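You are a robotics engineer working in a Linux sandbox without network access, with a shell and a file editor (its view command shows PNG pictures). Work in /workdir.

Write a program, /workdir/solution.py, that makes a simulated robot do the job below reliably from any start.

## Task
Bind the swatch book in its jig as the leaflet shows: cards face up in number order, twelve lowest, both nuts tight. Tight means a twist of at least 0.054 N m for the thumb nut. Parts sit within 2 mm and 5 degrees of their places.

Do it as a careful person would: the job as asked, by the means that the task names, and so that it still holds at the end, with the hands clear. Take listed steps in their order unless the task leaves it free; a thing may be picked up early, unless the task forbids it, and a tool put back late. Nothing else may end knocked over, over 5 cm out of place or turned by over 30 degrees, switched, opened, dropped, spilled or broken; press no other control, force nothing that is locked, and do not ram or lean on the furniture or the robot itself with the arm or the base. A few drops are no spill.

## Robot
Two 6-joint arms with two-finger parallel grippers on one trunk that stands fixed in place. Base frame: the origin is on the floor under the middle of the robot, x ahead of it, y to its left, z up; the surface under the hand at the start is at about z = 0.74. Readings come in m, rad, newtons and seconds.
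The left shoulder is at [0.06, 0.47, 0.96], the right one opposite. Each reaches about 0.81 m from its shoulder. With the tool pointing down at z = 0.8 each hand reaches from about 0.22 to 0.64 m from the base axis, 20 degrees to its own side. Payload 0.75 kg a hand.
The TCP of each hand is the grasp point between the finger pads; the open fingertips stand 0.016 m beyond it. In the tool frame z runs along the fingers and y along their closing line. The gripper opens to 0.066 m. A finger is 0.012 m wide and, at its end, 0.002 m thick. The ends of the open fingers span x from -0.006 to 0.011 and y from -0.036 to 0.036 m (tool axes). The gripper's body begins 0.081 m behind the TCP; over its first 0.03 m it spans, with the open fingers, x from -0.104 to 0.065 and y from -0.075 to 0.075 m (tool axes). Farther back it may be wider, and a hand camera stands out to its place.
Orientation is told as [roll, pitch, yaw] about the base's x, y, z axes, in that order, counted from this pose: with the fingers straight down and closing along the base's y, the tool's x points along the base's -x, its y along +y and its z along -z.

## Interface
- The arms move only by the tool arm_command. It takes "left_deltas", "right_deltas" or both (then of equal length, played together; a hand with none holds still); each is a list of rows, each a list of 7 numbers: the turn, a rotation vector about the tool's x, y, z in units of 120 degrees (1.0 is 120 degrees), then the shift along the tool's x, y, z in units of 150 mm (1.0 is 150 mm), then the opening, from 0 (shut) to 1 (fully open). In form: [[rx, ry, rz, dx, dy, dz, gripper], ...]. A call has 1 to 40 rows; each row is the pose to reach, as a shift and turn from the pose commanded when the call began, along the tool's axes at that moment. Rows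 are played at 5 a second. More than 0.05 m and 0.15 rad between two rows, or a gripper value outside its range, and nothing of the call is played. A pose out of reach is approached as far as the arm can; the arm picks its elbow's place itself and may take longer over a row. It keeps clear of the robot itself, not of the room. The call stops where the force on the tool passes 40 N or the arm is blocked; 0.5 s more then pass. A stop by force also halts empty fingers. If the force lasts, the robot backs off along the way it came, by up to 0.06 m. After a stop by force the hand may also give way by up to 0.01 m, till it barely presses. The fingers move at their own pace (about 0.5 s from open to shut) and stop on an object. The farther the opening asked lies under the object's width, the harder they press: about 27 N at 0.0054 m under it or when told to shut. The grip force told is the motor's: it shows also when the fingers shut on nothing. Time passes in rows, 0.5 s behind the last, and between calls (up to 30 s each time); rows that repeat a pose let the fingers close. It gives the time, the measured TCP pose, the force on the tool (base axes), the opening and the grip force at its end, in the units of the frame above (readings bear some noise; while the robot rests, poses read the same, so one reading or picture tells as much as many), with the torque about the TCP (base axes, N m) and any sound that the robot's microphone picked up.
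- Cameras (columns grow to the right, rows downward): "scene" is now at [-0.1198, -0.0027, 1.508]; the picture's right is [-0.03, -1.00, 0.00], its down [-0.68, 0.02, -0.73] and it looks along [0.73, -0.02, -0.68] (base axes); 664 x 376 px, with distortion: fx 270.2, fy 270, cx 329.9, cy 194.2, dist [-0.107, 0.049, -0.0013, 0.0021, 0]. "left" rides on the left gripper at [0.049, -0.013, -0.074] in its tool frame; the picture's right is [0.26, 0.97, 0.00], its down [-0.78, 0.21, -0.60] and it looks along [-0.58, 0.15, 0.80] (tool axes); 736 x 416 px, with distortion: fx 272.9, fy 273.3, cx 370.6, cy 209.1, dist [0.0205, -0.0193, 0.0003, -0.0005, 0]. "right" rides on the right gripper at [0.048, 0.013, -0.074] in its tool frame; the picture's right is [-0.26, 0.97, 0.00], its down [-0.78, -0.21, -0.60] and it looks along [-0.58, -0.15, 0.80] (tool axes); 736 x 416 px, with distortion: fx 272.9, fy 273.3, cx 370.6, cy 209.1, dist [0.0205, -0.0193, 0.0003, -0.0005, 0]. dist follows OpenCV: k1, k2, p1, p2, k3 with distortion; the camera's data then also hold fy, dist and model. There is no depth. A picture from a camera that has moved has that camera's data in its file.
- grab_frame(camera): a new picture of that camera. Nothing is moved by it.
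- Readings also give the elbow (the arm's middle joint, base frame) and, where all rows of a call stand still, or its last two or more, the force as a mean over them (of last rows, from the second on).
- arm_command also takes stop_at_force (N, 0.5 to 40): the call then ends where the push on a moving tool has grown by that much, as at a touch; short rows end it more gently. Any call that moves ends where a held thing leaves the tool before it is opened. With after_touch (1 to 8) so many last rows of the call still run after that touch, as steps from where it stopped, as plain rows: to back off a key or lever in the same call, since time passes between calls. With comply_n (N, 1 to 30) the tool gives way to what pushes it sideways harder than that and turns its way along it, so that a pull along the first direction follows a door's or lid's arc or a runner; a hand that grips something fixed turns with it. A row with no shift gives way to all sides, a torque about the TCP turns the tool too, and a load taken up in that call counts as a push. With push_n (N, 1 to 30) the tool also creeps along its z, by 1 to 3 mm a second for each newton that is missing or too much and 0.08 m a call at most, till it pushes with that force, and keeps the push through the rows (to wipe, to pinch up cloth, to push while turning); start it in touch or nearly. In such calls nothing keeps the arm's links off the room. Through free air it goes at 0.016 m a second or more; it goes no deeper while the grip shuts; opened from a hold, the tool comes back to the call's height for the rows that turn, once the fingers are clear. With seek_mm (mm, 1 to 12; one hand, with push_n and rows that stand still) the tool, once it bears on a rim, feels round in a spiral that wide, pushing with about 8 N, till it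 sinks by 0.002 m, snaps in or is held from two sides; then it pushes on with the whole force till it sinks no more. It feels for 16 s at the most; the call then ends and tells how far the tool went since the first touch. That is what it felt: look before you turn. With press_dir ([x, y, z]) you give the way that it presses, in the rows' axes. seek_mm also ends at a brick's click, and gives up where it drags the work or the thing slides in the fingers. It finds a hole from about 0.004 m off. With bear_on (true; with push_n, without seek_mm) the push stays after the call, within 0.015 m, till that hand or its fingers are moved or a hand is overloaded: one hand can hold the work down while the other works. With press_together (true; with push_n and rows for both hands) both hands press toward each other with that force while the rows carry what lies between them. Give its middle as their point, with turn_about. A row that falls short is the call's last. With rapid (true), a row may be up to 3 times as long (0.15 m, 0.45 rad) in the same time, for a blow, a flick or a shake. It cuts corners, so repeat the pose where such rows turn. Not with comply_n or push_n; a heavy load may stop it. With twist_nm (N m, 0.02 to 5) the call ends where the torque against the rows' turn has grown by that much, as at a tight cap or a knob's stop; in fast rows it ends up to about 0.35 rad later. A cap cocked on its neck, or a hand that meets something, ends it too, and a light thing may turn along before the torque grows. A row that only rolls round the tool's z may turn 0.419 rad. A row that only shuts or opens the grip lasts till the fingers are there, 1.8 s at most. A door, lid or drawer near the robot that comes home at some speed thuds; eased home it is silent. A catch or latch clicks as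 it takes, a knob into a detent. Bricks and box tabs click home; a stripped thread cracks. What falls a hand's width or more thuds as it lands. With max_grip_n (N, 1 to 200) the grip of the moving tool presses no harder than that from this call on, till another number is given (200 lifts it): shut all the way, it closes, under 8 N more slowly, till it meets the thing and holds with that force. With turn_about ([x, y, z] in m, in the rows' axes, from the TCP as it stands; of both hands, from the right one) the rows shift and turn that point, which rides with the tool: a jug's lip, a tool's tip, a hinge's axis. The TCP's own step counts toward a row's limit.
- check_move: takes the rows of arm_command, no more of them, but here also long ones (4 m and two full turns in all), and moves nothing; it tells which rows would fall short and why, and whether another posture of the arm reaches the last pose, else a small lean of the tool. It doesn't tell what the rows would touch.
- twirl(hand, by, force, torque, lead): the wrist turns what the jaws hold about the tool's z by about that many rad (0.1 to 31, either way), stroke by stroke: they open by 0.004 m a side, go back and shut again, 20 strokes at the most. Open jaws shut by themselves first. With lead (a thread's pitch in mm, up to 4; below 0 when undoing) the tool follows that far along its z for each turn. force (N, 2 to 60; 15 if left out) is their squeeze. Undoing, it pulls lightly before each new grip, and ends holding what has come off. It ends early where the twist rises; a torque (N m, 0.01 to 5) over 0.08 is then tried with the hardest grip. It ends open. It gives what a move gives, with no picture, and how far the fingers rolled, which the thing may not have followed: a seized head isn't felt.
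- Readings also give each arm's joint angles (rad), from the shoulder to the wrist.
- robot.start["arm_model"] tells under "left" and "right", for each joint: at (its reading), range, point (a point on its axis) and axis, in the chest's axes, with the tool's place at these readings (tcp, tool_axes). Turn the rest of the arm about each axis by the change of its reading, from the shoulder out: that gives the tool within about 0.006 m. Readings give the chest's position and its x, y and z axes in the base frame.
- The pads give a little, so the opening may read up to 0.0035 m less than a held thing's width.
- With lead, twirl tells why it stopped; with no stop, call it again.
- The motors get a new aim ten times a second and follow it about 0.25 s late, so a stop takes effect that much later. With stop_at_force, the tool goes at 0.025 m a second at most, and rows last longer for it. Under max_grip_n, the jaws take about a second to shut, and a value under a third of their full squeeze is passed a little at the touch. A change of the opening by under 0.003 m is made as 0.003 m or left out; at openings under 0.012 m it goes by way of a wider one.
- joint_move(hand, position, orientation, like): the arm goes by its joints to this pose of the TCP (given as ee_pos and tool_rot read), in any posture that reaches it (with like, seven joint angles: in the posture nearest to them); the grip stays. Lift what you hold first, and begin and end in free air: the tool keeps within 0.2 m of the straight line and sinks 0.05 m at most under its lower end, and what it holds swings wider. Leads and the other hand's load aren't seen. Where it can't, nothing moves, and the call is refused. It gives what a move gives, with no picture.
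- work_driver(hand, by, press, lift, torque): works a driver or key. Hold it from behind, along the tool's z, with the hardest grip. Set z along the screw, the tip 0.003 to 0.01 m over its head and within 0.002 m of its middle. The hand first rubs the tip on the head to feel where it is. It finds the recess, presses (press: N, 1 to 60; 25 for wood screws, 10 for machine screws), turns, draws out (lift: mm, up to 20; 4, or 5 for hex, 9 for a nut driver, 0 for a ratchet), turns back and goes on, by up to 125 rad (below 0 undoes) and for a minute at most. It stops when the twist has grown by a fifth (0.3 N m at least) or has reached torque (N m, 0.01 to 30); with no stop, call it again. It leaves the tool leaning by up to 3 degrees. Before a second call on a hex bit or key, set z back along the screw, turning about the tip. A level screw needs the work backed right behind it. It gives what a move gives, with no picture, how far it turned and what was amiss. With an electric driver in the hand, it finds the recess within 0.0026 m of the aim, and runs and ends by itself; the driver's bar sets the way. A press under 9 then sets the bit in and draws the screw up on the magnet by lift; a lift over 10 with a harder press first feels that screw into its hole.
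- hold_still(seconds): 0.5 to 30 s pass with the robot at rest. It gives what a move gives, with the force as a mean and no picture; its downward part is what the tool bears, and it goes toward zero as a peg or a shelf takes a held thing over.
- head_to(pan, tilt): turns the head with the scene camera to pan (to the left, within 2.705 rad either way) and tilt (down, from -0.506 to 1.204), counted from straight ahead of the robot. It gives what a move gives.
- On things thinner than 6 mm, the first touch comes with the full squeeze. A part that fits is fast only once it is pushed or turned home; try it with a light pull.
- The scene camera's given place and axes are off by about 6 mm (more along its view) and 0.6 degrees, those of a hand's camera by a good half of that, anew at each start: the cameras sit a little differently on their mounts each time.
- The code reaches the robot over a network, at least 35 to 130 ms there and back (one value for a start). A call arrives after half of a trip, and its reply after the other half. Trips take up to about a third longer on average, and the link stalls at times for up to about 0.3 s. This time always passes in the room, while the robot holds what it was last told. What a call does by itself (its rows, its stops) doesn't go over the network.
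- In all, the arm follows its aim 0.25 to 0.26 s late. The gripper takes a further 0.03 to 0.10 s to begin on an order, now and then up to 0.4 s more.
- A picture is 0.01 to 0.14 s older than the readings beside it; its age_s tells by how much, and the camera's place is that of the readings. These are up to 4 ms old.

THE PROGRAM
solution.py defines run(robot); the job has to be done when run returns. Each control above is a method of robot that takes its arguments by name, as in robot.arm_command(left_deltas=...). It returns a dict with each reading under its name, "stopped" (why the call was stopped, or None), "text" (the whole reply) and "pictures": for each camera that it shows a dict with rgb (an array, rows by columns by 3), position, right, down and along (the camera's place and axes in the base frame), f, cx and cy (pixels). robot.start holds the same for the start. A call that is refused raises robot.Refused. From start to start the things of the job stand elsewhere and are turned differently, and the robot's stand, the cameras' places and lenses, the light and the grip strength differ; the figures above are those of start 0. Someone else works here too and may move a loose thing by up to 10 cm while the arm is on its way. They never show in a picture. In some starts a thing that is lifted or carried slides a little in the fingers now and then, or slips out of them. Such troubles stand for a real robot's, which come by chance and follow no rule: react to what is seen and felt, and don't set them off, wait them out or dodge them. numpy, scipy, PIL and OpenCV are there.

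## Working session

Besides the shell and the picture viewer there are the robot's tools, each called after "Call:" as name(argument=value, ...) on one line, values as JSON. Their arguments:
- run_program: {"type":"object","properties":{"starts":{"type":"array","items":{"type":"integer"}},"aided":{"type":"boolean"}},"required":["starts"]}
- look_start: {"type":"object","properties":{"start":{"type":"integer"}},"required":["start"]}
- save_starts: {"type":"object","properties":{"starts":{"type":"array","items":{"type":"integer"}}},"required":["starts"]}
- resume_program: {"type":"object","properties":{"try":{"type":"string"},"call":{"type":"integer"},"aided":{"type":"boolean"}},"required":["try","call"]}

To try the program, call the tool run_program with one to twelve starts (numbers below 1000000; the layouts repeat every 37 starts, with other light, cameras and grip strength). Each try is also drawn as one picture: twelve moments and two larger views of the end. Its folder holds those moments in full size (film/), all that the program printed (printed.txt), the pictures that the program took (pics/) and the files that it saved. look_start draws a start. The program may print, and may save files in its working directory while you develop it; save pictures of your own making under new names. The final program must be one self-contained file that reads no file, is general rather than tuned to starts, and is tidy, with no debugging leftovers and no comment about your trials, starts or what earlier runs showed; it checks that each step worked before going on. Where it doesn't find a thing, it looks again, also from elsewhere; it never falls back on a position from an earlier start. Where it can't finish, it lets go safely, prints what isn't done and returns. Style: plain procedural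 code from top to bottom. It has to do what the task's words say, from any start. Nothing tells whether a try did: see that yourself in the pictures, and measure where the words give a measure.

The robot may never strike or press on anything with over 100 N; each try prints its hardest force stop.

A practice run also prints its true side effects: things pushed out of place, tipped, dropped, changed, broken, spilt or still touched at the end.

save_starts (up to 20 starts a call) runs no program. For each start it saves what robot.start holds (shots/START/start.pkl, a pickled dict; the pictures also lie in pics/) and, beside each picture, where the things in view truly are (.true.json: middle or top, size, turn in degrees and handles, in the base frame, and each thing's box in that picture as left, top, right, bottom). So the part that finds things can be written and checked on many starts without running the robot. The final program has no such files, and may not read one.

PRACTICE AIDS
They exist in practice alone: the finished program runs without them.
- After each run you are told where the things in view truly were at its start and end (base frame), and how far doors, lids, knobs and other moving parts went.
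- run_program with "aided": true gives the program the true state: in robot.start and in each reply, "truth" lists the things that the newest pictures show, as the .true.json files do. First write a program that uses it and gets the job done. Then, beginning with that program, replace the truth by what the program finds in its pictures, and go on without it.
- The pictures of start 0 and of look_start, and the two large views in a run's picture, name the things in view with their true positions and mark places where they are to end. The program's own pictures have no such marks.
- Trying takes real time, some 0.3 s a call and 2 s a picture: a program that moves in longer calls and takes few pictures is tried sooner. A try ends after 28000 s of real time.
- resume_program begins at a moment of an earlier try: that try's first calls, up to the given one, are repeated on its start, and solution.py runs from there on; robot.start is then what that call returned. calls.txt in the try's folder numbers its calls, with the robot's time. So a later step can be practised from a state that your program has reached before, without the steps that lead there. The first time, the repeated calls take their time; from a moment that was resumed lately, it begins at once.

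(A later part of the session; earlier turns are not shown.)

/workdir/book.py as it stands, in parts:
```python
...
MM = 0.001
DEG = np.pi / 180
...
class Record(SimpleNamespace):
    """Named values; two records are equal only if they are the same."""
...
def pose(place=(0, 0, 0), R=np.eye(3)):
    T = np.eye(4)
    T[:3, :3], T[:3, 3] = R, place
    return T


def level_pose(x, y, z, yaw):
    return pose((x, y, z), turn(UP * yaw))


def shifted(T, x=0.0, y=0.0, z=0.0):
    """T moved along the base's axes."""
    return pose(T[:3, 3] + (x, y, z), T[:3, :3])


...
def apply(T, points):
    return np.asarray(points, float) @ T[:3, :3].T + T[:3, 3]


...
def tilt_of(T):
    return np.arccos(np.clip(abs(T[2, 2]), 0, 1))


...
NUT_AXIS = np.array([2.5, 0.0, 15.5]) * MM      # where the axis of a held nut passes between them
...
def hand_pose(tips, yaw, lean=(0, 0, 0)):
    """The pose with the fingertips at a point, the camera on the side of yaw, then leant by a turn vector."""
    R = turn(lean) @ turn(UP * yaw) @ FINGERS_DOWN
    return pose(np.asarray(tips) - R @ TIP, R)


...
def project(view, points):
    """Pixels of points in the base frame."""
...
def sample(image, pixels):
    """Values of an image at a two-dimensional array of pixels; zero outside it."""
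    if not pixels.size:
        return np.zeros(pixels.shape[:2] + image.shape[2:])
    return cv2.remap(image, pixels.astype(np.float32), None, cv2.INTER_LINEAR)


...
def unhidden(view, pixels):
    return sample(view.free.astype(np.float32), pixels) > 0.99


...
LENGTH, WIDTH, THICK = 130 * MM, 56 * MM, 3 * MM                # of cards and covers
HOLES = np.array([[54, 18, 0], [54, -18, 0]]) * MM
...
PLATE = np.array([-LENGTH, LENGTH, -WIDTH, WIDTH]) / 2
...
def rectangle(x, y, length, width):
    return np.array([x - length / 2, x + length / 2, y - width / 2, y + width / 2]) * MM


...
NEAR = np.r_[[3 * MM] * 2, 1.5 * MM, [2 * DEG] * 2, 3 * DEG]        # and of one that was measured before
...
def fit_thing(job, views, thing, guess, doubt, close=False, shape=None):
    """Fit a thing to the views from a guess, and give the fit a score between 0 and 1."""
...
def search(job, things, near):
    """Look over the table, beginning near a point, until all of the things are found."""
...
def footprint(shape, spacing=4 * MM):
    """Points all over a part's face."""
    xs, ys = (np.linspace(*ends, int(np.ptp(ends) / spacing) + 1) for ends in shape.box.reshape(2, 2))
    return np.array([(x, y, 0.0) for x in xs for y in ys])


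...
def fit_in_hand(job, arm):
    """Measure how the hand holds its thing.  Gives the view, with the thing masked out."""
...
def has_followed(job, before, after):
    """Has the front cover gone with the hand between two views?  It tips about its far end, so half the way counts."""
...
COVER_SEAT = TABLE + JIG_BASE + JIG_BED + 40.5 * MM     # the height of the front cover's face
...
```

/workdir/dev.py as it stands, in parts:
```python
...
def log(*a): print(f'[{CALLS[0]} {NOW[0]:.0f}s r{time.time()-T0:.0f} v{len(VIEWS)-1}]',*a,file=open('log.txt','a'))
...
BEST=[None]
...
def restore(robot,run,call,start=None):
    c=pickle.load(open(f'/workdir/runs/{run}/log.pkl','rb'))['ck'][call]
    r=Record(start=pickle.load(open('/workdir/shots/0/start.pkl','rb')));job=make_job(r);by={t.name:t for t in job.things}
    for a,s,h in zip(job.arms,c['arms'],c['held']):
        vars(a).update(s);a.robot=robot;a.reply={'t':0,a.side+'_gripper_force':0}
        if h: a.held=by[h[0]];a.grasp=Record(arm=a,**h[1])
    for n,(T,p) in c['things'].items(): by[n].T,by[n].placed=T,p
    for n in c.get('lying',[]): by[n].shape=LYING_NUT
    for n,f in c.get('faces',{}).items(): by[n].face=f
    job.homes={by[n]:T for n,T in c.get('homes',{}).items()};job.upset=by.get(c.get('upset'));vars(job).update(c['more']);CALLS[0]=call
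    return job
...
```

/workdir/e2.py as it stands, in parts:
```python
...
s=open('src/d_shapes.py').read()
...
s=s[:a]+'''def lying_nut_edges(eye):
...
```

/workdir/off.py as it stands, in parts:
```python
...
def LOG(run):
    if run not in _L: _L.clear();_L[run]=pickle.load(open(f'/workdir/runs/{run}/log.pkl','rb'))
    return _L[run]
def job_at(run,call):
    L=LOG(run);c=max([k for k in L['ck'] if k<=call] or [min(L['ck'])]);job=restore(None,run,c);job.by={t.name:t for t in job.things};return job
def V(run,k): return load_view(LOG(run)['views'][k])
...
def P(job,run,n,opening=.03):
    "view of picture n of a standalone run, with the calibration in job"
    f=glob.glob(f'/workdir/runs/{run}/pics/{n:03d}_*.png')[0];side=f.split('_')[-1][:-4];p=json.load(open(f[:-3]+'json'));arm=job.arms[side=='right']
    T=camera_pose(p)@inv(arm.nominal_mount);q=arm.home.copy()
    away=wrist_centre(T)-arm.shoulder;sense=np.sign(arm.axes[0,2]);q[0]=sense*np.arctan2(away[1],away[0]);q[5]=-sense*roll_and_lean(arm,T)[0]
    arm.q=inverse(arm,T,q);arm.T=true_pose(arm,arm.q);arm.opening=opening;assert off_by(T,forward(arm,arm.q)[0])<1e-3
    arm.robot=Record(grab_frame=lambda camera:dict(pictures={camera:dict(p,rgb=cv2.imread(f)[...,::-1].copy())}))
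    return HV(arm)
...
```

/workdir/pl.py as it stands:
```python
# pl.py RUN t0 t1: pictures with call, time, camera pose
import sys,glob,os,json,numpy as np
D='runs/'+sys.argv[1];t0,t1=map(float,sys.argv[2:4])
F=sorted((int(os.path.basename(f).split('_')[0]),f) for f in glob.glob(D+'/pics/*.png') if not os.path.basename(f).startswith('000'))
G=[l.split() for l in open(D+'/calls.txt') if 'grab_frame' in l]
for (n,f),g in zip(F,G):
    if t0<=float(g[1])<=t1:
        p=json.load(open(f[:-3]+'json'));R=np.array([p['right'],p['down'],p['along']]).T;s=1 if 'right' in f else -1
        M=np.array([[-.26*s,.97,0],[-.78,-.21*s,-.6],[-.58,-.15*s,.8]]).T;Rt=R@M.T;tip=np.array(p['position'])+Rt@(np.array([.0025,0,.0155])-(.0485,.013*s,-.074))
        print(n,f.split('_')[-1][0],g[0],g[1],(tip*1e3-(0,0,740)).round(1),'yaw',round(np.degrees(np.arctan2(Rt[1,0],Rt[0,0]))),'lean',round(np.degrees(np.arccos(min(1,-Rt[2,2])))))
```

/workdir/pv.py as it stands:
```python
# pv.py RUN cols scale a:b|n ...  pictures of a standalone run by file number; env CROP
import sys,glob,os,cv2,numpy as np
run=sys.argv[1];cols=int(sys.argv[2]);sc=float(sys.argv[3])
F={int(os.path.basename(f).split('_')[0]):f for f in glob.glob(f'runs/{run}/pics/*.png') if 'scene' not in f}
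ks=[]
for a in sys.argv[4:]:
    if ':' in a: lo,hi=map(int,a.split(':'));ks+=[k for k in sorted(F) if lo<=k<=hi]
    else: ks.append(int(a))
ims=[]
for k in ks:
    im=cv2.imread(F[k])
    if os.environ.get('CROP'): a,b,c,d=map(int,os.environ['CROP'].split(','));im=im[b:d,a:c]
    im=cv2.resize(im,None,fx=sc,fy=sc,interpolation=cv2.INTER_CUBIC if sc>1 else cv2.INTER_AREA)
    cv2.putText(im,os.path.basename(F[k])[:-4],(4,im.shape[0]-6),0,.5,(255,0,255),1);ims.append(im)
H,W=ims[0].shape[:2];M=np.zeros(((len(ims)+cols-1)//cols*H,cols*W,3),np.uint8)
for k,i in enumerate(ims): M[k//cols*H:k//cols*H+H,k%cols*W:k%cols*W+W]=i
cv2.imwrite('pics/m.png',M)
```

View /workdir/pics/m.png

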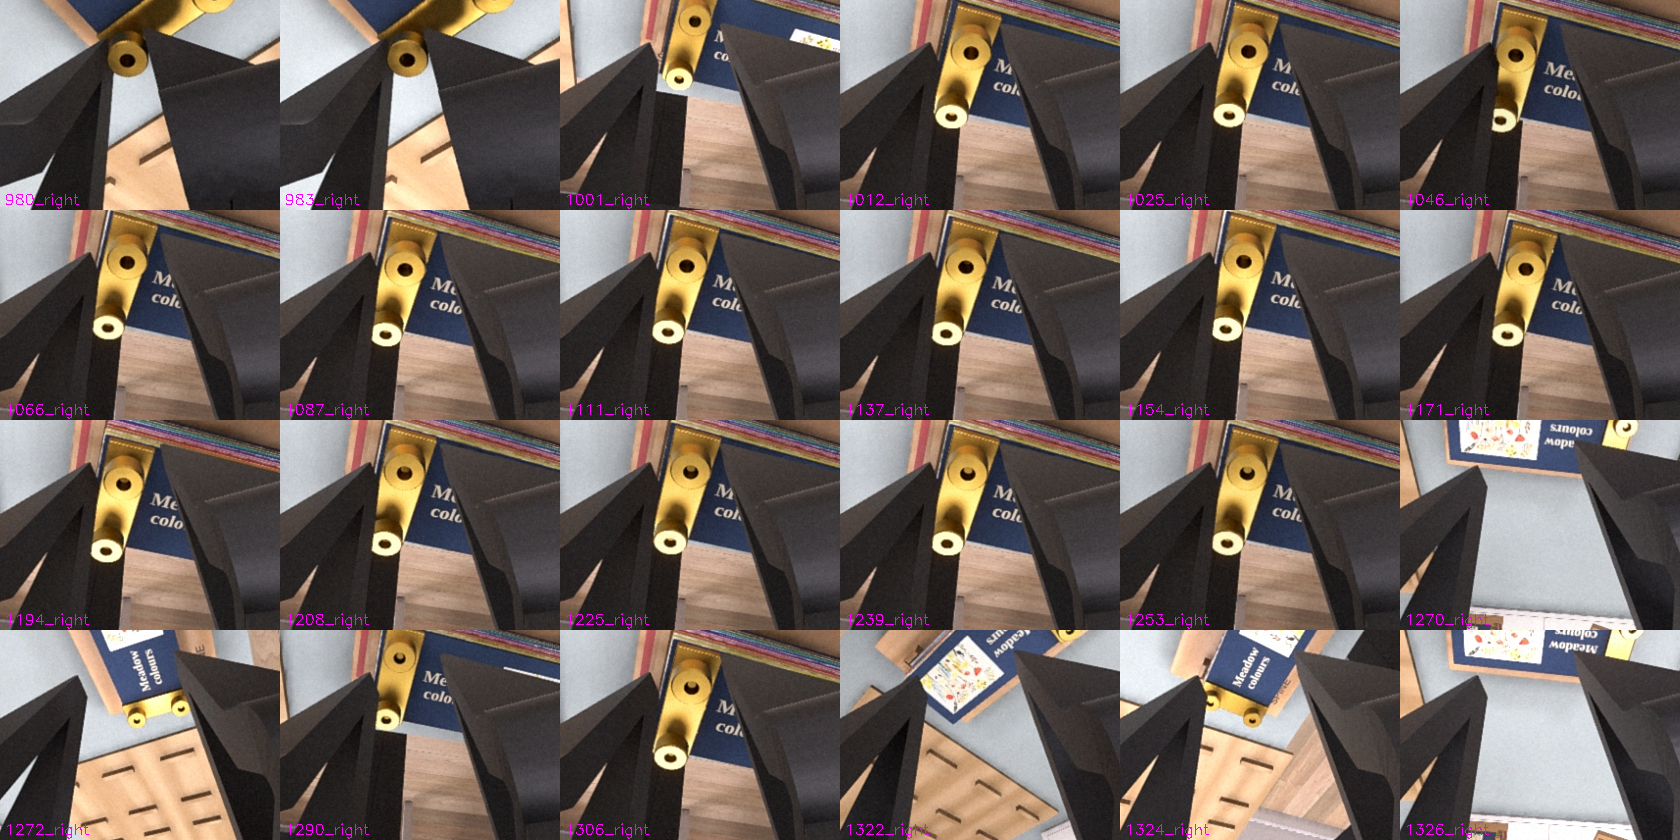

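```bash
cd /workdir && grep -l "has_followed\|comes_along" t*.py; ls runs/*/log.pkl | tr '\n' ' ' | sed 's#runs/##g; s#/log.pkl##g'; echo; cat t50.py; sed -n 1,60p dev.py
```

```text
t44.py
004_start0 005_start0 005_start4 007_start4 008_start3 008_start4 009_start17 009_start19 009_start24 009_start25 009_start29 009_start36 010_start27 010_start4 011_start27 011_start4 012_start27 014_start27 014_start4 015_start27 016_start27 017_start0 017_start17 017_start20 017_start27 020_start27 021_start27 022_start27 023_start27 024_start27 025_start0 025_start1 025_start10 025_start27 025_start3 026_start27 027_start27 029_start27 030_start27 031_start27 032_start41 032_start45 032_start47 032_start54 032_start56 032_start58 032_start61 032_start72 033_start39 033_start51 034_start109 034_start110 034_start77 034_start82 034_start84 034_start91 034_start95 034_start98 035_start112 035_start123 035_start135 035_start136 035_start140 035_start142 035_start143 035_start147 038_start149 038_start160 038_start162 038_start184 039_start28 039_start30 039_start4 039_start9 040_start164 040_start172 040_start180 040_start197 041_start197 042_start164 043_start197 044_start301 044_start303 046_start301 046_start303 047_start304 047_start305 047_start306 047_start307 048_start304 048_start305 048_start306 048_start307 049_start308 049_start311 
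from off import *
run='049_start311';job=job_at(run,9999)
for p in job.parts[:-2]: p.placed=True
job.jig.T=level_pose(.369,-.043,TABLE+JIG_BASE,88.5*DEG);job.front.T=level_pose(.369,-.0425,COVER_SEAT,88.5*DEG);job.back.T=shifted(job.front.T,z=-.038)
job.bar.T=job.front.T@pose((.054,0,.004))
T=job.front.T;ims=[]
for n,o in ((759,.066),(762,.066),(774,.0142),(794,.0142),(796,.0142),(815,.027),(829,.027),(849,.027)):
    v=P(job,run,n,o);out=[];mask_out(v,apply(job.bar.T,corners_of(BAR)),6)
    for doubt in (LEVEL,LOOSE):
        f=ranked(fit_thing(job,[v],job.front,T@level_pose(.054,.018,0,y*DEG)@pose((x-.054,w-.018,z)),doubt,True) for y in (0,-8,-16) for z in (0,.005) for x in (0,.004) for w in (0,-.004,.004))[0]
        out.append(f's{f.score:.2f}/{f.seen:.2f} {desc(f.T)} spine z {apply(f.T,HOLES)[:,2]*1e3-740}')
    g=fit_thing(job,[v],job.jig,job.jig.T,LEVEL,True)
    print(n,' | '.join(out),f'jig s{g.score:.2f}/{g.seen:.2f}',desc(g.T))
    im=v.rgb.copy() if v.rgb.dtype==np.uint8 else (np.clip(v.rgb,0,1)*255).astype(np.uint8)
    im=cv2.resize(im[...,::-1],None,fx=2,fy=2,interpolation=cv2.INTER_CUBIC)
    for S,TT,c in ((FRONT,T,(0,255,0)),(BAR,job.bar.T,(0,255,0)),(JIG,job.jig.T,(0,0,255))):
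        b=S.box;cv2.polylines(im,[(project(v,apply(TT,[(b[0],b[2],0),(b[1],b[2],0),(b[1],b[3],0),(b[0],b[3],0)]))*2+.5).round().astype(np.int32)],True,c,1)
    if n>770: ims.append(im[:420,400:1200])
grid(ims,2,'pics/m.png')
# dev hooks: record views, compare with truth, checkpoints
import sys,pickle,time,copy,traceback,inspect
sys.path.insert(0,'/workdir')
import book
from book import *
np.set_printoptions(precision=2,suppress=True,linewidth=200)
NAMES='lemon ochre orange scarlet rose violet ultramarine turquoise sap burnt slate lamp'.split()
CAP=[2600,14000];VIEWS=[];TAG=[''];CALLS=[0];TR={};NOW=[0.0];CK={};T0=time.time()
def log(*a): print(f'[{CALLS[0]} {NOW[0]:.0f}s r{time.time()-T0:.0f} v{len(VIEWS)-1}]',*a,file=open('log.txt','a'))
def hook(name):
    def deco(f):
        old=getattr(book,name);new=lambda *a,**k:f(old,*a,**k);setattr(book,name,new);globals()[name]=new;return new
    return deco
@hook('hand_view')
def _(old,arm):
    v=old(arm)
    VIEWS.append(dict(side=arm.side,q=arm.q,T=v.T,tool=arm.T,opening=arm.opening,lens={k:x for k,x in v.lens.items() if k!='rgb'},png=cv2.imencode('.png',v.lens['rgb'])[1],free=cv2.imencode('.png',v.free)[1],t=arm.reply['t'],tag=inspect.stack()[2].function,marks=[]))
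    return v
SH={k:getattr(book,k) for k in'CARD FRONT BACK BAR NUT LYING_NUT JIG STANDING_BAR'.split()}
def shname(s): return next(k for k,v in SH.items() if v is s)
def desc(T): return f'{T[:3,3]*1e3-(0,0,740)} y{np.degrees(yaw_of(T)):.1f} t{np.degrees(tilt_of(T)):.1f}'
def tru(thing):
    t=TR.get(NAMES[thing.number-1] if thing.number else {'jig':'binding'}.get(thing.name,thing.name.split()[0]))
    return f" true {np.array(t['centre'])*1e3-(0,0,740)} y{(t['yaw']+360)%360-180:.1f} t{t.get('tilt')}" if t else ''
BEST=[None]
@hook('fit_thing')
def _(old,job,views,thing,*a,**k):
    f=old(job,views,thing,*a,**k)
    if BEST[0] is None or f.score>=BEST[0].score: BEST[0]=f
    return f
def best(thing):
    f=BEST[0];BEST[0]=None
    if f is None: return 'none'
    VIEWS[-1]['marks'].append((shname(f.shape),f.T));return f's{f.score:.2f}/{f.support:.2f}/{f.seen:.2f}'+' LYING'*(f.shape is LYING_NUT)+' STANDING'*(f.shape is STANDING_BAR)
@hook('sight')
def _(old,job,view,thing):
    BEST[0]=None;was=thing.T;r=old(job,view,thing);log('sight',thing.name,r,best(thing),desc(thing.T),'d',(thing.T-was)[:3,3]*1e3,tru(thing),swatch_colour(view,thing.T) if thing.number else '');return r
@hook('close_look')
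def _(old,job,thing,*a):
    BEST[0]=None;r=old(job,thing,*a);log('close',thing.name,f'{r:.2f}',best(thing),desc(thing.T) if r else a[0][:3,3],tru(thing));return r
@hook('fit_in_hand')
def _(old,job,arm):
    BEST[0]=None;was=arm.in_hand
    try: return old(job,arm)
    finally: d=difference(arm.in_hand,was);log('inhand',best(arm.held),'d',d[:3]*1e3,np.degrees(d[3:]),f'open {arm.opening*1e3:.1f} F{arm.reply[arm.side+"_gripper_force"]}')
@hook('sight_posts')
def _(old,job,view):
    was=job.back.T;EF.clear();r=old(job,view);VIEWS[-1]['marks'].append((stack_height(job),job.back.T));P=free_posts(job).mean(0)
    log('posts',r,'d',(apply(job.back.T,P)-apply(was,P))*1e3,f'y{np.degrees(yaw_of(job.back.T)):.1f} z{job.back.T[2,3]*1e3-740:.1f}',' '.join(f'{f.support:.2f}/{f.seen:.1f}' for f in EF));return r
EF=[]
@hook('fit_edges')
def _(old,*a,**k):
    f=old(*a,**k);EF.append(f);del EF[:-5];return f
@hook('turn_nut')
def _(old,arm,nut,angle,tw,lead):
    n=len(tw);z=arm.T[2,3]
    try: r=old(arm,nut,angle,tw,lead);return r
    finally: log(f'turn seat {angle*1e3-740:.1f} idle {np.median(tw[:n]):.3f}',np.array(tw[n:]),f'nut {desc(nut.T)} tips {z*1e3-755.5:.1f}->{arm.T[2,3]*1e3-755.5:.1f} xy',(apply(arm.T,NUT_AXIS)[:2]-nut.T[:2,3])*1e3,'lead',lead[:2]*1e3)
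@hook('grip_nut')
def _(old,job,arm,nut,level):
```

```bash
cd /workdir && python pl.py 049_start308 1300 1620 | cut -c1-70 | head -60; cat runs/049_start308/printed.txt | uniq -c
```

```text
932 r 873 1308.1 [377.9 -36.3  78.6] yaw 33 lean 2
948 r 889 1326.0 [379.9 -36.1  78.7] yaw 32 lean 3
966 r 906 1342.8 [381.4 -31.3  78.3] yaw 33 lean 3
984 r 924 1366.8 [366.8 -69.1 166.4] yaw 148 lean 2
986 r 926 1374.2 [ 414.3 -112.6  166.1] yaw -53 lean 2
988 r 928 1378.8 [ 332.3 -303.6   50.1] yaw -121 lean 3
995 r 935 1387.6 [ 333.2 -304.6   26.4] yaw -122 lean 2
997 r 937 1391.2 [371.2 -25.7 112. ] yaw -70 lean 2
1005 r 945 1400.5 [417.3 -32.9  85.6] yaw -115 lean 2
1007 r 947 1401.9 [417.8 -33.1  90.1] yaw -115 lean 2
1009 r 949 1403.3 [417.8 -32.9  94.2] yaw -115 lean 2
1012 r 952 1407.3 [373.9 -25.1 102.1] yaw -70 lean 1
1021 r 960 1416.6 [417.8 -31.5  87.4] yaw -115 lean 2
1023 r 962 1418.0 [419.  -31.6  92.8] yaw -115 lean 2
1025 r 964 1419.4 [419.1 -31.4  96.8] yaw -115 lean 2
1028 r 967 1423.5 [373.3 -22.9 104.6] yaw -71 lean 2
1043 r 982 1440.2 [416.9 -31.5  85.7] yaw -115 lean 3
1045 r 984 1441.6 [417.  -31.5  90.4] yaw -115 lean 2
1047 r 986 1443.0 [417.  -31.6  94.3] yaw -115 lean 2
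1050 r 989 1447.1 [373.8 -23.  104. ] yaw -71 lean 2
1068 r 1007 1465.7 [415.7 -36.   81.2] yaw -115 lean 2
1070 r 1009 1467.1 [415.8 -35.8  85.6] yaw -115 lean 2
1072 r 1011 1468.5 [417.2 -34.5  93.3] yaw -115 lean 3
1075 r 1014 1472.6 [374.4 -24.6 102.7] yaw -70 lean 2
1086 r 1024 1484.4 [414.  -34.5  83. ] yaw -115 lean 2
1088 r 1026 1485.7 [413.9 -34.8  87.3] yaw -115 lean 2
1105 r 1043 1513.0 [412.9 -36.4 115.2] yaw 29 lean 2
1107 r 1045 1521.9 [376.3 -94.4 167.1] yaw -163 lean 2
1109 r 1047 1525.8 [ 392.2 -109.6  167.5] yaw -98 lean 1
1111 r 1049 1531.8 [370.3 -73.8 175.4] yaw 147 lean 2
1113 r 1051 1539.4 [ 417.7 -110.9  175.5] yaw -53 lean 3
1116 l 1054 1548.3 [307.1 255.7 217.2] yaw 144 lean 3
1119 r 1057 1555.0 [407.8 -40.7 149.8] yaw -161 lean 2
1121 r 1059 1560.1 [393.2 -62.5 127.3] yaw -96 lean 1
1124 r 1061 1563.2 [397.2 -57.3 120.8] yaw -101 lean 3
1131 r 1068 1574.1 [391.3 -60.3  85.5] yaw -101 lean 1
1133 r 1070 1576.8 [373.1 -24.9 109.7] yaw -69 lean 2
1149 r 1086 1593.4 [416.7 -34.1  77.9] yaw -114 lean 2
1151 r 1088 1594.9 [417.1 -34.   82.5] yaw -114 lean 2
1153 r 1090 1596.3 [416.4 -34.8  86. ] yaw -114 lean 2
1156 r 1093 1600.4 [373.3 -25.9 108.8] yaw -70 lean 1
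1164 r 1101 1614.9 [375.9 -94.6 166.4] yaw -162 lean 2
1166 r 1103 1618.8 [ 392.9 -111.6  166.7] yaw -98 lean 2
      1 the second nut is not on its post; trying again
      1 the second nut sits askew in the fingers; trying again
      1 the second nut does not take on its post; trying again
      1 the second nut does not lie where it was put; trying again
      5 there is no way to take the second nut; trying again
      1 Stopped: the second nut lies a little differently.  Not done: second nut
```

```bash
cd /workdir && cat t44.py; CROP=200,60,540,300 python pv.py 049_start308 5 1 997 1005 1007 1009 1012 1043 1045 1047 1068 1070 1072 1075 1086 1088 1105
```

```text
from off import *
import re
for run in '031_start27 033_start39 038_start149 038_start162 038_start184 040_start164 040_start172 040_start180 046_start301 046_start303'.split():
    lines=open(f'runs/{run}/log.txt').read().splitlines()
    for i,l in enumerate(lines):
        if 'PULL' in l:
            call,k=map(int,re.match(r'\[(\d+) .* v(\d+)\]',l).groups());job=job_at(run,call)
            L=LOG(run);m=[m for d in L['views'][k-6:k] for m in d['marks'] if not isinstance(m[0],str)];job.front.T=shifted(m[-1][1],z=.039)
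            print(l.split('PULL')[1].split()[0][0]+str(has_followed(job,V(run,k-1),V(run,k)))[0],end=' ')
```

View /workdir/pics/m.png

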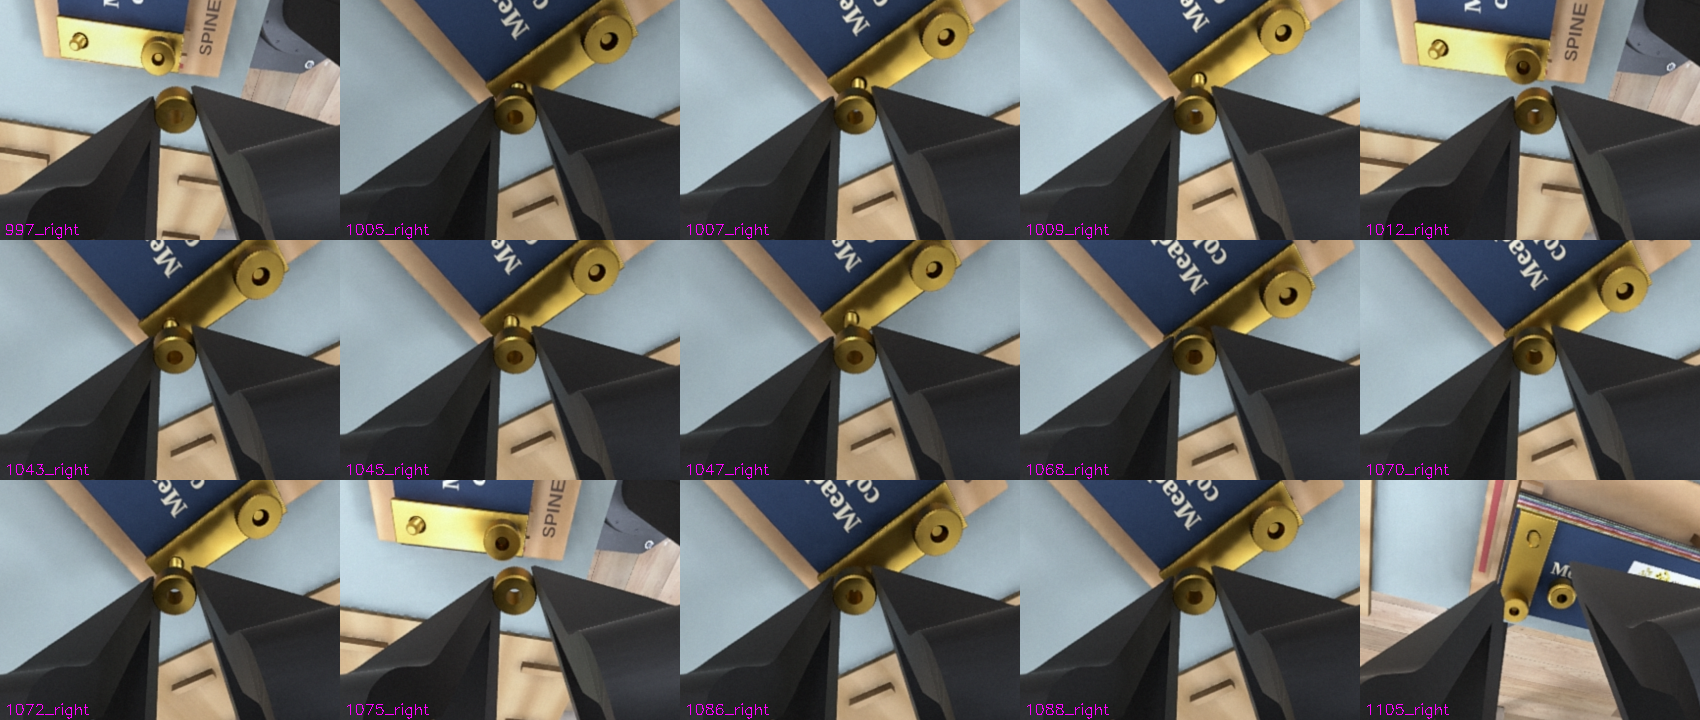

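```bash
cd /workdir && cat > t51.py <<'E'
from off import *
import re
def frac(job,before,after):
    pts=footprint(Record(box=rectangle(35,0,64,58)),1*MM)[None];face=apply(job.front.T,pts)
    way=(apply(after.tool,NUT_AXIS)-apply(before.tool,NUT_AXIS))
    lev=(pts[...,:1]+LENGTH/2)/(HOLES[0,0]+LENGTH/2)
    fs=np.arange(-.3,1.31,.1);was=project(before,face);P_=[project(after,face+way*lev*f) for f in fs]
    seen=unhidden(before,was)&unhidden(after,P_[0])&unhidden(after,P_[-1])
    old,new=(cv2.GaussianBlur(v.rgb,(0,0),1.5) for v in (before,after))
    m=[np.abs(sample(new,p)-sample(old,was))[seen].mean() for p in P_]
    return f'{fs[np.argmin(m)]:.1f}({way[2]*1e3:.1f})'
if __name__=='__main__':
  for run in '031_start27 033_start39 038_start149 038_start162 038_start184 040_start164 040_start172 040_start180 046_start301 046_start303'.split():
    lines=open(f'runs/{run}/log.txt').read().splitlines();print('\n',run,end=': ')
    for i,l in enumerate(lines):
        if 'PULL' in l:
            call,k=map(int,re.match(r'\[(\d+) .* v(\d+)\]',l).groups());job=job_at(run,call)
            L=LOG(run);m=[m for d in L['views'][k-6:k] for m in d['marks'] if not isinstance(m[0],str)];job.front.T=shifted(m[-1][1],z=.039)
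            print(l.split('PULL')[1].split()[0][0]+frac(job,V(run,k-1),V(run,k)),end=' ')
  run='049_start308';job=job_at(run,9999);job.front.T=level_pose(.399,-.088,COVER_SEAT,88*DEG);print()
  for a,b in ((1005,1007),(1007,1009),(1021,1023),(1023,1025),(1043,1045),(1045,1047),(1068,1070),(1070,1072),(1086,1088),(1149,1151),(1151,1153)):
    print(a,frac(job,P(job,run,a,.0142),P(job,run,b,.0142)),end=' ')
E
python t51.py
```

```text
 031_start27: T1.1(2.6) T0.8(1.0) 
 033_start39: T1.0(5.9) T1.0(1.9) 
 038_start149: T0.8(3.0) T1.2(1.6) 
 038_start162: F0.1(9.1) F-0.1(6.5) F0.0(4.2) F-0.2(5.2) F0.0(6.9) T0.9(3.4) T0.8(1.9) 
 038_start184: T1.3(1.2) F0.0(4.8) F-0.2(4.1) F0.0(4.3) T0.8(1.9) 
 040_start164: T0.9(3.8) T0.9(1.6) 
 040_start172: T0.9(4.5) T0.9(4.5) 
 040_start180: T0.7(2.6) T0.7(4.3) 
 046_start301: T1.2(1.3) F0.0(6.0) T1.0(1.2) 
 046_start303: F0.7(2.6) 
1005 -0.1(4.5) 1007 -0.1(4.1) 1021 0.1(5.4) 1023 -0.1(4.0) 1043 0.1(4.7) 1045 0.0(3.9) 1068 -0.1(4.3) 1070 -0.1(7.7) 1086 0.0(4.3) 1149 -0.1(4.6) 1151 -0.2(3.6) 
```

```bash
cd /workdir && cat > t52.py <<'E'
from off import *
run='049_start308';job=job_at(run,9999);job.front.T=level_pose(.399,-.088,COVER_SEAT,88*DEG)
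arm=job.arms[1];nut=job.nuts[1];arm.held=nut;nut.T=None
arm.in_hand=pose(NUT_AXIS-(0,0,.0075),hand_pose(np.zeros(3),0)[:3,:3].T)
print(arm.in_hand[:3,3]*1e3)
last=None
for n in (995,997,1005,1007,1009,1012,1021,1023,1025,1028,1043,1045,1047,1050,1068,1070,1072,1075,1086,1088):
    book.hand_view=lambda a:P(job,run,n,.0142)
    v=book.fit_in_hand(job,arm)
    print(n,arm.in_hand[:3,3]*1e3,round(np.degrees(tilt_of(arm.T@arm.in_hand)),1),last and has_followed(job,last,v));last=v
E
python t52.py 2>&1 | tail -22
```

```text
[2.5 0.  8. ]
995 [2.74 0.13 8.  ] 1.0 None
997 [2.74 0.31 8.  ] 0.2 False
1005 [2.63 0.11 8.  ] 1.0 False
1007 [2.62 0.05 8.  ] 1.1 False
1009 [2.58 0.13 8.  ] 1.2 False
1012 [2.58 0.09 8.  ] 0.4 False
1021 [2.61 0.08 8.  ] 1.0 False
1023 [2.58 0.17 8.  ] 1.1 False
1025 [2.57 0.24 8.  ] 1.2 False
1028 [2.57 0.14 8.  ] 0.4 False
1043 [ 2.55 -0.06  8.  ] 1.3 False
1045 [ 2.56 -0.09  8.  ] 1.0 False
1047 [ 2.56 -0.11  8.  ] 0.9 False
1050 [ 2.57 -0.03  8.  ] 0.4 False
1068 [ 2.4  -0.06  8.  ] 0.4 False
1070 [ 2.47 -0.15  8.  ] 0.6 False
1072 [ 2.39 -0.12  8.  ] 1.5 False
1075 [ 2.36 -0.33  8.  ] 0.6 False
1086 [ 2.47 -0.22  8.  ] 0.4 False
1088 [ 2.42 -0.16  8.  ] 0.3 False
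```

```bash
cd /workdir && cat > t52.py <<'E'
from off import *
run='049_start308';job=job_at(run,9999);F=level_pose(.399,-.088,COVER_SEAT,88*DEG)
arm=job.arms[1];nut=job.nuts[1];arm.held=nut;nut.T=None
for z in (4,6,8,10,12):
  arm.in_hand=pose((.0025,0,z*MM),hand_pose(np.zeros(3),0)[:3,:3].T);vs=[]
  for n in (995,997,1075,1086,1088):
    book.hand_view=lambda a:P(job,run,n,.0142);dev.BEST[0]=None
    v=book.fit_in_hand(job,arm);vs.append(v)
    print(n,arm.in_hand[:3,3]*1e3,round(book.fit_thing(job,[P(job,run,n,.0142)],nut,arm.T@arm.in_hand,NEAR/10,True).score,2),end=' | ')
  print()
for dx,dy in itertools.product((-.01,0,.01),repeat=2):
  job.front.T=shifted(F,dx,dy);print(has_followed(job,*vs[-2:]),end=' ')
v=vs[-1];im=cv2.cvtColor(v.lens['rgb'],cv2.COLOR_RGB2BGR).copy();b=PLATE
cv2.polylines(im,[project(v,apply(F,[(b[0],b[2],0),(b[1],b[2],0),(b[1],b[3],0),(b[0],b[3],0)])).round().astype(np.int32)],True,(0,255,0),1)
cv2.imwrite('pics/m.png',im)
E
python t52.py 2>&1 | tail -22; sed -n '1024,1043p' runs/049_start308/calls.txt | cut -c1-100 | tr '\n' ';'
```

```text
995 [2.5  0.07 8.41] 0.99 | 997 [2.5  0.19 8.41] 0.88 | 1075 [ 2.12 -0.12  8.41] 0.89 | 1086 [ 2.2  -0.2   8.41] 0.89 | 1088 [ 2.16 -0.23  8.41] 0.89 | 
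995 [2.5  0.03 8.45] 0.99 | 997 [2.48 0.21 8.45] 0.93 | 1075 [ 2.09 -0.11  8.45] 0.89 | 1086 [ 2.18 -0.21  8.45] 0.89 | 1088 [ 2.12 -0.26  8.45] 0.85 | 
995 [2.74 0.13 8.  ] 0.95 | 997 [2.74 0.31 8.  ] 0.8 | 1075 [ 2.72 -0.34  8.  ] 0.88 | 1086 [ 2.44 -0.22  8.  ] 0.85 | 1088 [ 2.38 -0.17  8.  ] 0.89 | 
995 [ 1.6  -0.15 10.  ] 0.99 | 997 [ 1.59 -0.09 10.  ] 0.91 | 1075 [ 1.26 -0.41 10.  ] 0.89 | 1086 [ 1.23 -0.41 10.  ] 0.81 | 1088 [ 1.23 -0.44 10.  ] 0.86 | 
995 [ 0.5  -0.38 12.  ] 0.99 | 997 [ 0.53 -0.44 12.  ] 0.9 | 1075 [ 0.17 -0.71 12.  ] 0.88 | 1086 [-0.11 -0.74 12.  ] 0.61 | 1088 [ 0.01 -0.73 12.  ] 0.74 | 
False False False False False False False False False 1024 1484.4 s grab_frame;1025 1485.6 s arm_command;1026 1485.7 s grab_frame;1027 1487.6 s arm_command;1028 1488.6 s arm_command;1029 1489.9 s arm_command;1030 1496.5 s arm_command;1031 1497.4 s arm_command;1032 1498.2 s arm_command;1033 1499.0 s arm_command;1034 1499.9 s arm_command;1035 1500.7 s arm_command;1036 1501.5 s arm_command;1037 1502.4 s arm_command;1038 1504.2 s arm_command;1039 1505.0 s arm_command;1040 1508.5 s arm_command;1041 1509.3 s arm_command;1042 1512.8 s arm_command;1043 1513.0 s grab_frame;
```

View /workdir/pics/m.png

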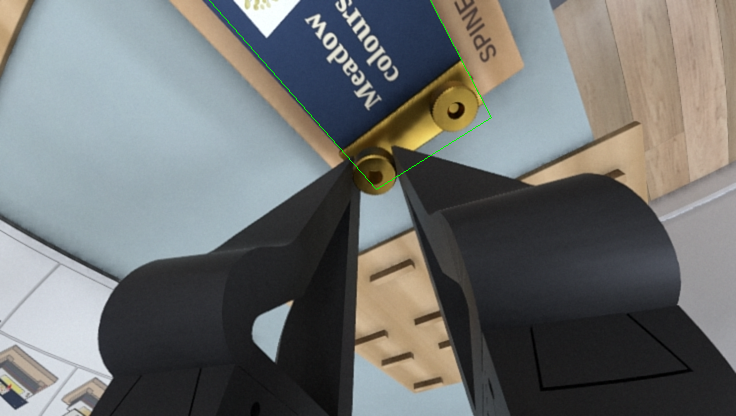

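```bash
cd /workdir; sed -n 60,110p dev.py | cut -c1-260; grep -h -B7 "PULL" runs/038_start162/log.txt | cut -c1-170 | head -40; grep -n "rest" src/*.py | grep -v "rests\|resting\|may_rest" | cut -c1-160
```

```text
def _(old,job,arm,nut,level):
    BEST[0]=None;was=nut.T;old(job,arm,nut,level);log('gripnut',best(nut),'d',(nut.T-was)[:3,3]*1e3,'in tool',(apply(inv(arm.T),nut.T[:3,3])-NUT_AXIS)[:2]*1e3)
@hook('roll')
def _(old,arm,a,*b):
    z=arm.T[2,3];r=old(arm,a,*b)
    if arm.held: log(f'roll {a:.1f} twist {r:.2f} dz {(arm.T[2,3]-z)*1e3:.1f} nut',desc(arm.T@arm.in_hand))
    return r
@hook('roll_to')
def _(old,arm,a,w):
    T=arm.T;old(arm,a,w);log('rollback drift',(apply(arm.T,NUT_AXIS)-apply(T,NUT_AXIS))*1e3,'rest',arm.rest/DEG,'bias',arm.bias/DEG)
@hook('comes_along')
def _(old,job,arm):
    T=arm.T;r=old(job,arm);log('PULL',r,(arm.T-T)[:3,3]*1e3);return r
@hook('step_to_seat')
def _(old,job):
    r=old(job);log('POCKET',r[:3]*1e3,r[3:]/DEG,'UP'*int(rides_up(job.front.T)),tru(job.front),tru(job.jig));return r
@hook('shove')
def _(old,arm,way):
    r=old(arm,way);log('shove',np.array(way)*1e3,r*1e3);return r
@hook('lose_aim')
def _(old,arm):
    log('ADRIFT',arm.side,inspect.stack()[4].function,inspect.stack()[5].function,desc(arm.T),str(arm.reply.get('stopped') or arm.reply.get('text'))[:100].replace('\n',' '));old(arm)
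CR=[]
@hook('creep')
def _(old,arm,goal,*a,**k):
    old(arm,goal,*a,**k);CR.append((arm.T,(arm.q-joints_for(arm,goal,arm.q))/DEG))
@hook('settle')
def _(old,arm,goal,tol=1.5e-3,points=TIP,tries=6):
    c=CALLS[0];CR.clear();r=old(arm,goal,tol,points,tries)
    if len(CR)>8: log('slow',arm.side,' '.join(f'{off_by(goal,T,points,(1,1,.4))*1e3:.1f}' for T,q in CR),'q',np.array([q for T,q in CR]).round(2).tolist(),'slack',arm.slack/DEG)
    if tol<1.3e-3: log(f'settle {CALLS[0]-c} calls',(apply(arm.T,points)-apply(goal,points)).reshape(-1,3).mean(0)*1e3)
    return r
@hook('lower')
def _(old,arm,goal,*a):
    c=CALLS[0];old(arm,goal,*a)
    log(f'lower {CALLS[0]-c}',(apply(arm.T,TIP)-apply(goal,TIP))*1e3)
def said(*a):
    print(*a);log('TROUBLE',*a)
book.print=said
@hook('recover')
def _(old,job,thing):
    checkpoint(job,'upset',thing);old(job,thing)
@hook('reach_for')
def _(old,job,thing,g):
    log('TAKE',thing.name,g.arm.side,f'cost{getattr(g,"total",0):.1f} lean{np.degrees(tilt_of(g.hand)):.0f} at',apply(g.hand,TIP)*1e3,f'w{getattr(g,"width",0)*1e3:.0f} o{g.opening*1e3:.0f}');old(job,thing,g)
def save(**k): pickle.dump(dict(views=VIEWS,ck=CK,truth=TR,**k),open('log.pkl','wb'))
def load_view(d):
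    v=make_view(dict(d['lens'],rgb=cv2.imdecode(d['png'],1)),d['T']);v.free=cv2.imdecode(d['free'],0);v.tool=d['tool'];v.q=d['q'];v.opening=d['opening'];v.side=d['side'];v.tag=d.get('tag');v.marks=d.get('marks',[]);return v
def truth(r): return {t['name'].split()[0]:t for t in r.get('truth',[])}
def armstate(arm): return {k:copy.deepcopy(v) for k,v in vars(arm).items() if k not in('robot','reply','held','grasp','sightings','fingers','view')}
def checkpoint(job,name,upset=None):
[713 1109s r1501 v165] inhand s0.90/0.90/0.40 d [-0.24  0.07  0.  ] [-0.03  0.09  0.  ] open 14.2 F13.5
[715 1115s r1506 v166] inhand s0.80/0.74/0.40 d [-0.06  0.13  0.  ] [-0.03  0.08  0.  ] open 14.2 F13.9
[715 1115s r1507 v166] posts True d [ 0.22 -0.99 -0.41] y89.5 z30.5 0.99/1.0 1.00/1.0 1.00/1.0 1.00/1.0 1.00/1.0
[728 1129s r1538 v166] settle 10 calls [ 1.99 -1.56  0.44]
[731 1132s r1566 v166] roll 0.8 twist 0.06 dz -0.0 nut [395.61 -35.48  91.57] y67.4 t0.6
[732 1132s r1567 v167] inhand s0.89/0.89/0.40 d [-0.1  -0.11  0.  ] [-0.02  0.07  0.  ] open 14.2 F13.3
[734 1134s r1570 v168] inhand s0.88/0.82/0.40 d [ 0.02 -0.02  0.  ] [-0.01  0.06 -0.  ] open 14.2 F13.1
[734 1134s r1570 v168] PULL False [1.22 0.8  9.16]
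[737 1138s r1574 v169] inhand s0.72/0.66/0.38 d [-0.07  0.06  0.  ] [0.   0.05 0.  ] open 14.2 F13.5
[737 1138s r1574 v169] posts True d [0.14 0.2  0.1 ] y89.6 z30.6 0.96/1.0 0.97/1.0 0.97/1.0 0.96/1.0 0.97/1.0
[750 1151s r1589 v169] settle 10 calls [0.41 1.02 2.05]
[753 1155s r1617 v169] roll 0.8 twist 0.08 dz 0.0 nut [395.6  -33.61  89.08] y67.4 t0.2
[754 1155s r1618 v170] inhand s0.86/0.86/0.36 d [-1.55 -0.25  0.  ] [-0.01 -0.    0.  ] open 14.2 F13.3
[756 1156s r1624 v171] inhand s0.88/0.88/0.37 d [ 0.05 -0.24  0.  ] [-0.02  0.01  0.  ] open 14.2 F13.5
[756 1156s r1624 v171] PULL False [0.91 0.9  6.48]
[759 1160s r1628 v172] inhand s0.97/0.97/0.36 d [-0.17  0.17  0.  ] [-0.01 -0.09  0.  ] open 14.2 F12.9
[759 1160s r1628 v172] posts True d [ 0.09  0.02 -0.14] y89.7 z30.4 0.99/1.0 1.00/1.0 0.99/1.0 0.99/1.0 0.99/1.0
[770 1172s r1637 v172] settle 8 calls [ 0.36 -0.01 -0.72]
[773 1175s r1656 v172] roll 0.8 twist 0.04 dz 0.1 nut [396.29 -33.06  88.91] y67.3 t0.3
[774 1175s r1657 v173] inhand s0.89/0.89/0.38 d [ 0.14 -0.18  0.  ] [-0.02  0.03  0.  ] open 14.2 F13.1
[776 1177s r1662 v174] inhand s0.87/0.87/0.38 d [ 0.02 -0.06  0.  ] [-0.   -0.03  0.  ] open 14.2 F13.0
[776 1177s r1662 v174] PULL False [-0.4 -0.4  4.2]
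[779 1181s r1666 v175] inhand s0.92/0.92/0.37 d [-0.13  0.08  0.  ] [-0.02 -0.09  0.  ] open 14.2 F13.2
[779 1181s r1666 v175] posts True d [-0.17 -0.26 -0.14] y89.7 z30.3 0.96/1.0 0.96/1.0 0.97/1.0 0.97/1.0 0.97/1.0
[786 1188s r1671 v175] settle 4 calls [-0.26  0.03 -0.16]
[789 1192s r1690 v175] roll 0.8 twist 0.02 dz -0.1 nut [395.67 -33.56  88.4 ] y67.7 t0.4
[790 1192s r1691 v176] inhand s0.98/0.98/0.36 d [-1.27 -0.13  0.  ] [-0.    0.04 -0.  ] open 14.2 F13.2
[792 1193s r1696 v177] inhand s0.97/0.97/0.36 d [-0.23 -0.06  0.  ] [-0.01  0.04 -0.  ] open 14.2 F12.9
[792 1193s r1696 v177] PULL False [-0.6  -0.5   5.21]
--
[854 1300s r1773 v193] inhand s1.00/1.00/0.43 d [0.48 0.07 0.  ] [-0.05 -0.01  0.  ] open 13.9 F14.0
[856 1305s r1779 v194] inhand s0.87/0.87/0.41 d [-0.01  0.23  0.  ] [-0.05 -0.02  0.  ] open 13.9 F14.1
[856 1305s r1779 v194] posts True d [-0.55 -1.39 -0.49] y89.2 z29.1 1.00/1.0 0.40/1.0 1.00/1.0 0.34/1.0 1.00/1.0
[863 1315s r1792 v194] settle 4 calls [ 0.08 -0.17  0.6 ]
[866 1318s r1813 v194] roll 0.8 twist 0.09 dz 1.3 nut [395.5  -33.07  91.27] y67.2 t0.9
[867 1318s r1814 v195] inhand s0.87/0.87/0.42 d [-0.47 -0.25  0.  ] [-0.02  0.05 -0.  ] open 13.9 F14.1
[869 1320s r1817 v196] inhand s0.86/0.80/0.42 d [-0.01 -0.04  0.  ] [-0.02  0.01  0.  ] open 13.9 F14.7
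[869 1320s r1817 v196] PULL False [1.01 0.8  6.87]
[872 1324s r1822 v197] inhand s0.93/0.93/0.42 d [0.   0.05 0.  ] [-0.03 -0.03  0.  ] open 13.9 F14.0
[872 1324s r1822 v197] posts True d [-0.1   0.01 -0.34] y89.3 z28.7 0.91/1.0 0.94/1.0 0.91/1.0 0.96/1.0 0.91/1.0
src/b_arm.py:37:    arm.rest = arm.bias.copy()
src/b_arm.py:255:    play(arm, [joints_for(arm, shifted(arm.T, *lead), arm.q) + arm.rest])
src/b_arm.py:259:    """Roll the empty hand to an angle.  That shakes the other joints loose from their friction: note where they rest."""
src/b_arm.py:262:    arm.rest += weight * (inverse(arm, arm.aim, arm.q) - arm.q - arm.rest)
src/b_arm.py:284:    rest = hand_pose((0.3, arm.shoulder[1], 0.95), np.pi)
src/b_arm.py:285:    if norm(rest[:3, 3] - arm.T[:3, 3]) > 0.03:
src/b_arm.py:286:        move(arm, aloft(arm.T), rest, step=0.04)
src/c_vision.py:168:    crest = (slope[:, 1:-1] >= slope[:, :-2]) & (slope[:, 1:-1] >= slope[:, 2:])
src/c_vision.py:169:    k = (np.tanh(slope[:, 1:-1] / 3) * crest * nearness).argmax(1) + 1
src/c_vision.py:175:                  strength=(peak * crest[np.arange(len(k)), k - 1])[seen], count=len(edges))
src/h_hand.py:155:    """The turns after which a part may be put down: those that bring its face the nearest to the top."""
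src/i_book.py:316:    """Does the book rest on a wall of the jig's pocket, going by its front cover's pose?"""
```

```bash
cd /workdir && cat > t53.py <<'E'
import re,glob,numpy as np
A=lambda s:np.array(list(map(float,s.split())))
for f in sorted(glob.glob('runs/0[34]*/log.txt')):
    L=open(f).read().splitlines();out=[];zb=se=None;rb=[]
    for l in L:
        if ' posts True' in l: zb=float(re.search(r' z([\d.]+)',l).group(1))
        if ' settle ' in l: se=A(re.search(r'calls \[(.*?)\]',l).group(1))
        if ' roll 0.8' in l and 'nut [' in l: dz=float(re.search(r'dz (\S+)',l).group(1));p=A(re.search(r'nut \[(.*?)\]',l).group(1))
        if 'PULL' in l: out.append(f"{l.split('PULL ')[1][0]} e{np.hypot(*se[:2]):.1f} z{p[2]-zb-60:+.1f} dz{dz:+.1f}")
        if 'rollback' in l:
            m=re.search(r'rest \[(.*?)\] bias \[(.*?)\]',l)
            if m and out and out[-1][0]=='T' and len(rb)<99: rb.append((A(m.group(1))-A(m.group(2)))[:3])
    if out: print(f[5:-8],' | '.join(out),np.round(rb[2],2) if len(rb)>2 else '')
E
python t53.py
```

```text
030_start27 T e0.5 z-1.2 dz-0.1 
031_start27 T e0.3 z+1.7 dz+0.3 | T e0.4 z-1.2 dz+0.0 
033_start39 T e1.3 z-0.5 dz+0.1 | T e0.4 z-0.2 dz+0.0 
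038_start149 T e0.5 z-1.4 dz+0.1 | T e0.5 z-1.8 dz+0.0 
038_start162 F e2.5 z+1.1 dz-0.0 | F e1.1 z-1.5 dz+0.0 | F e0.4 z-1.5 dz+0.1 | F e0.3 z-1.9 dz-0.1 | F e0.2 z+2.2 dz+1.3 | T e0.2 z+0.1 dz+1.0 | T e0.9 z-2.7 dz+0.9 
038_start184 T e0.4 z-0.5 dz+1.1 | F e0.2 z+1.3 dz+1.1 | F e0.4 z+0.4 dz+0.2 | F e0.3 z+0.5 dz+0.1 | T e0.3 z-1.4 dz-0.2 
040_start164 T e0.4 z-0.2 dz+1.6 | T e0.5 z-0.3 dz+1.7 
040_start172 T e0.5 z-0.3 dz+1.4 | T e0.6 z-1.6 dz-0.2 
040_start180 T e0.4 z-1.5 dz-0.2 | T e0.3 z-1.3 dz+0.2 
046_start301 T e0.1 z-1.7 dz+0.0 | F e0.1 z+1.1 dz+0.4 | T e0.4 z-0.9 dz+0.5 [ 0.12 -0.46  0.25]
046_start303 F e0.3 z+2.3 dz+2.5 
047_start304 T e0.4 z-0.9 dz-0.2 | F e0.5 z-0.2 dz-0.1 | T e0.4 z-2.1 dz-0.0 [ 0.05 -0.51  0.24]
047_start305 T e0.2 z-2.8 dz+0.3 | T e0.2 z-1.2 dz+0.4 [-0.09 -0.63  0.63]
047_start306 F e0.4 z-3.0 dz+0.3 | F e0.3 z-1.5 dz+0.6 | F e0.3 z-0.4 dz+2.0 | F e0.2 z-2.1 dz+0.1 | F e0.3 z-3.0 dz+0.1 | F e0.3 z-6.1 dz-0.6 | F e0.3 z-2.4 dz+0.5 | F e0.1 z-2.4 dz+0.2 | F e0.3 z-2.2 dz-0.0 | F e0.2 z-2.3 dz-0.1 | F e0.3 z-2.2 dz+0.3 | F e0.3 z-1.7 dz+0.4 | F e0.5 z-4.3 dz-0.1 | F e0.6 z-4.1 dz+1.2 | F e0.4 z-5.3 dz+0.3 | F e0.2 z-1.0 dz-0.0 | F e0.5 z+1.5 dz+1.9 | F e0.2 z-0.2 dz+0.5 | F e0.0 z-4.2 dz-0.1 | F e0.2 z-4.7 dz-0.1 | F e0.3 z-1.5 dz+0.0 | F e0.1 z-1.5 dz+0.5 | F e0.5 z-1.4 dz+0.0 | F e0.3 z-0.3 dz+1.1 | F e0.4 z-1.5 dz+0.5 | F e0.5 z-1.0 dz+0.1 
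047_start307 T e0.4 z-1.6 dz-0.0 | T e0.1 z+0.5 dz+2.2 [-0.04 -0.56  0.56]
```

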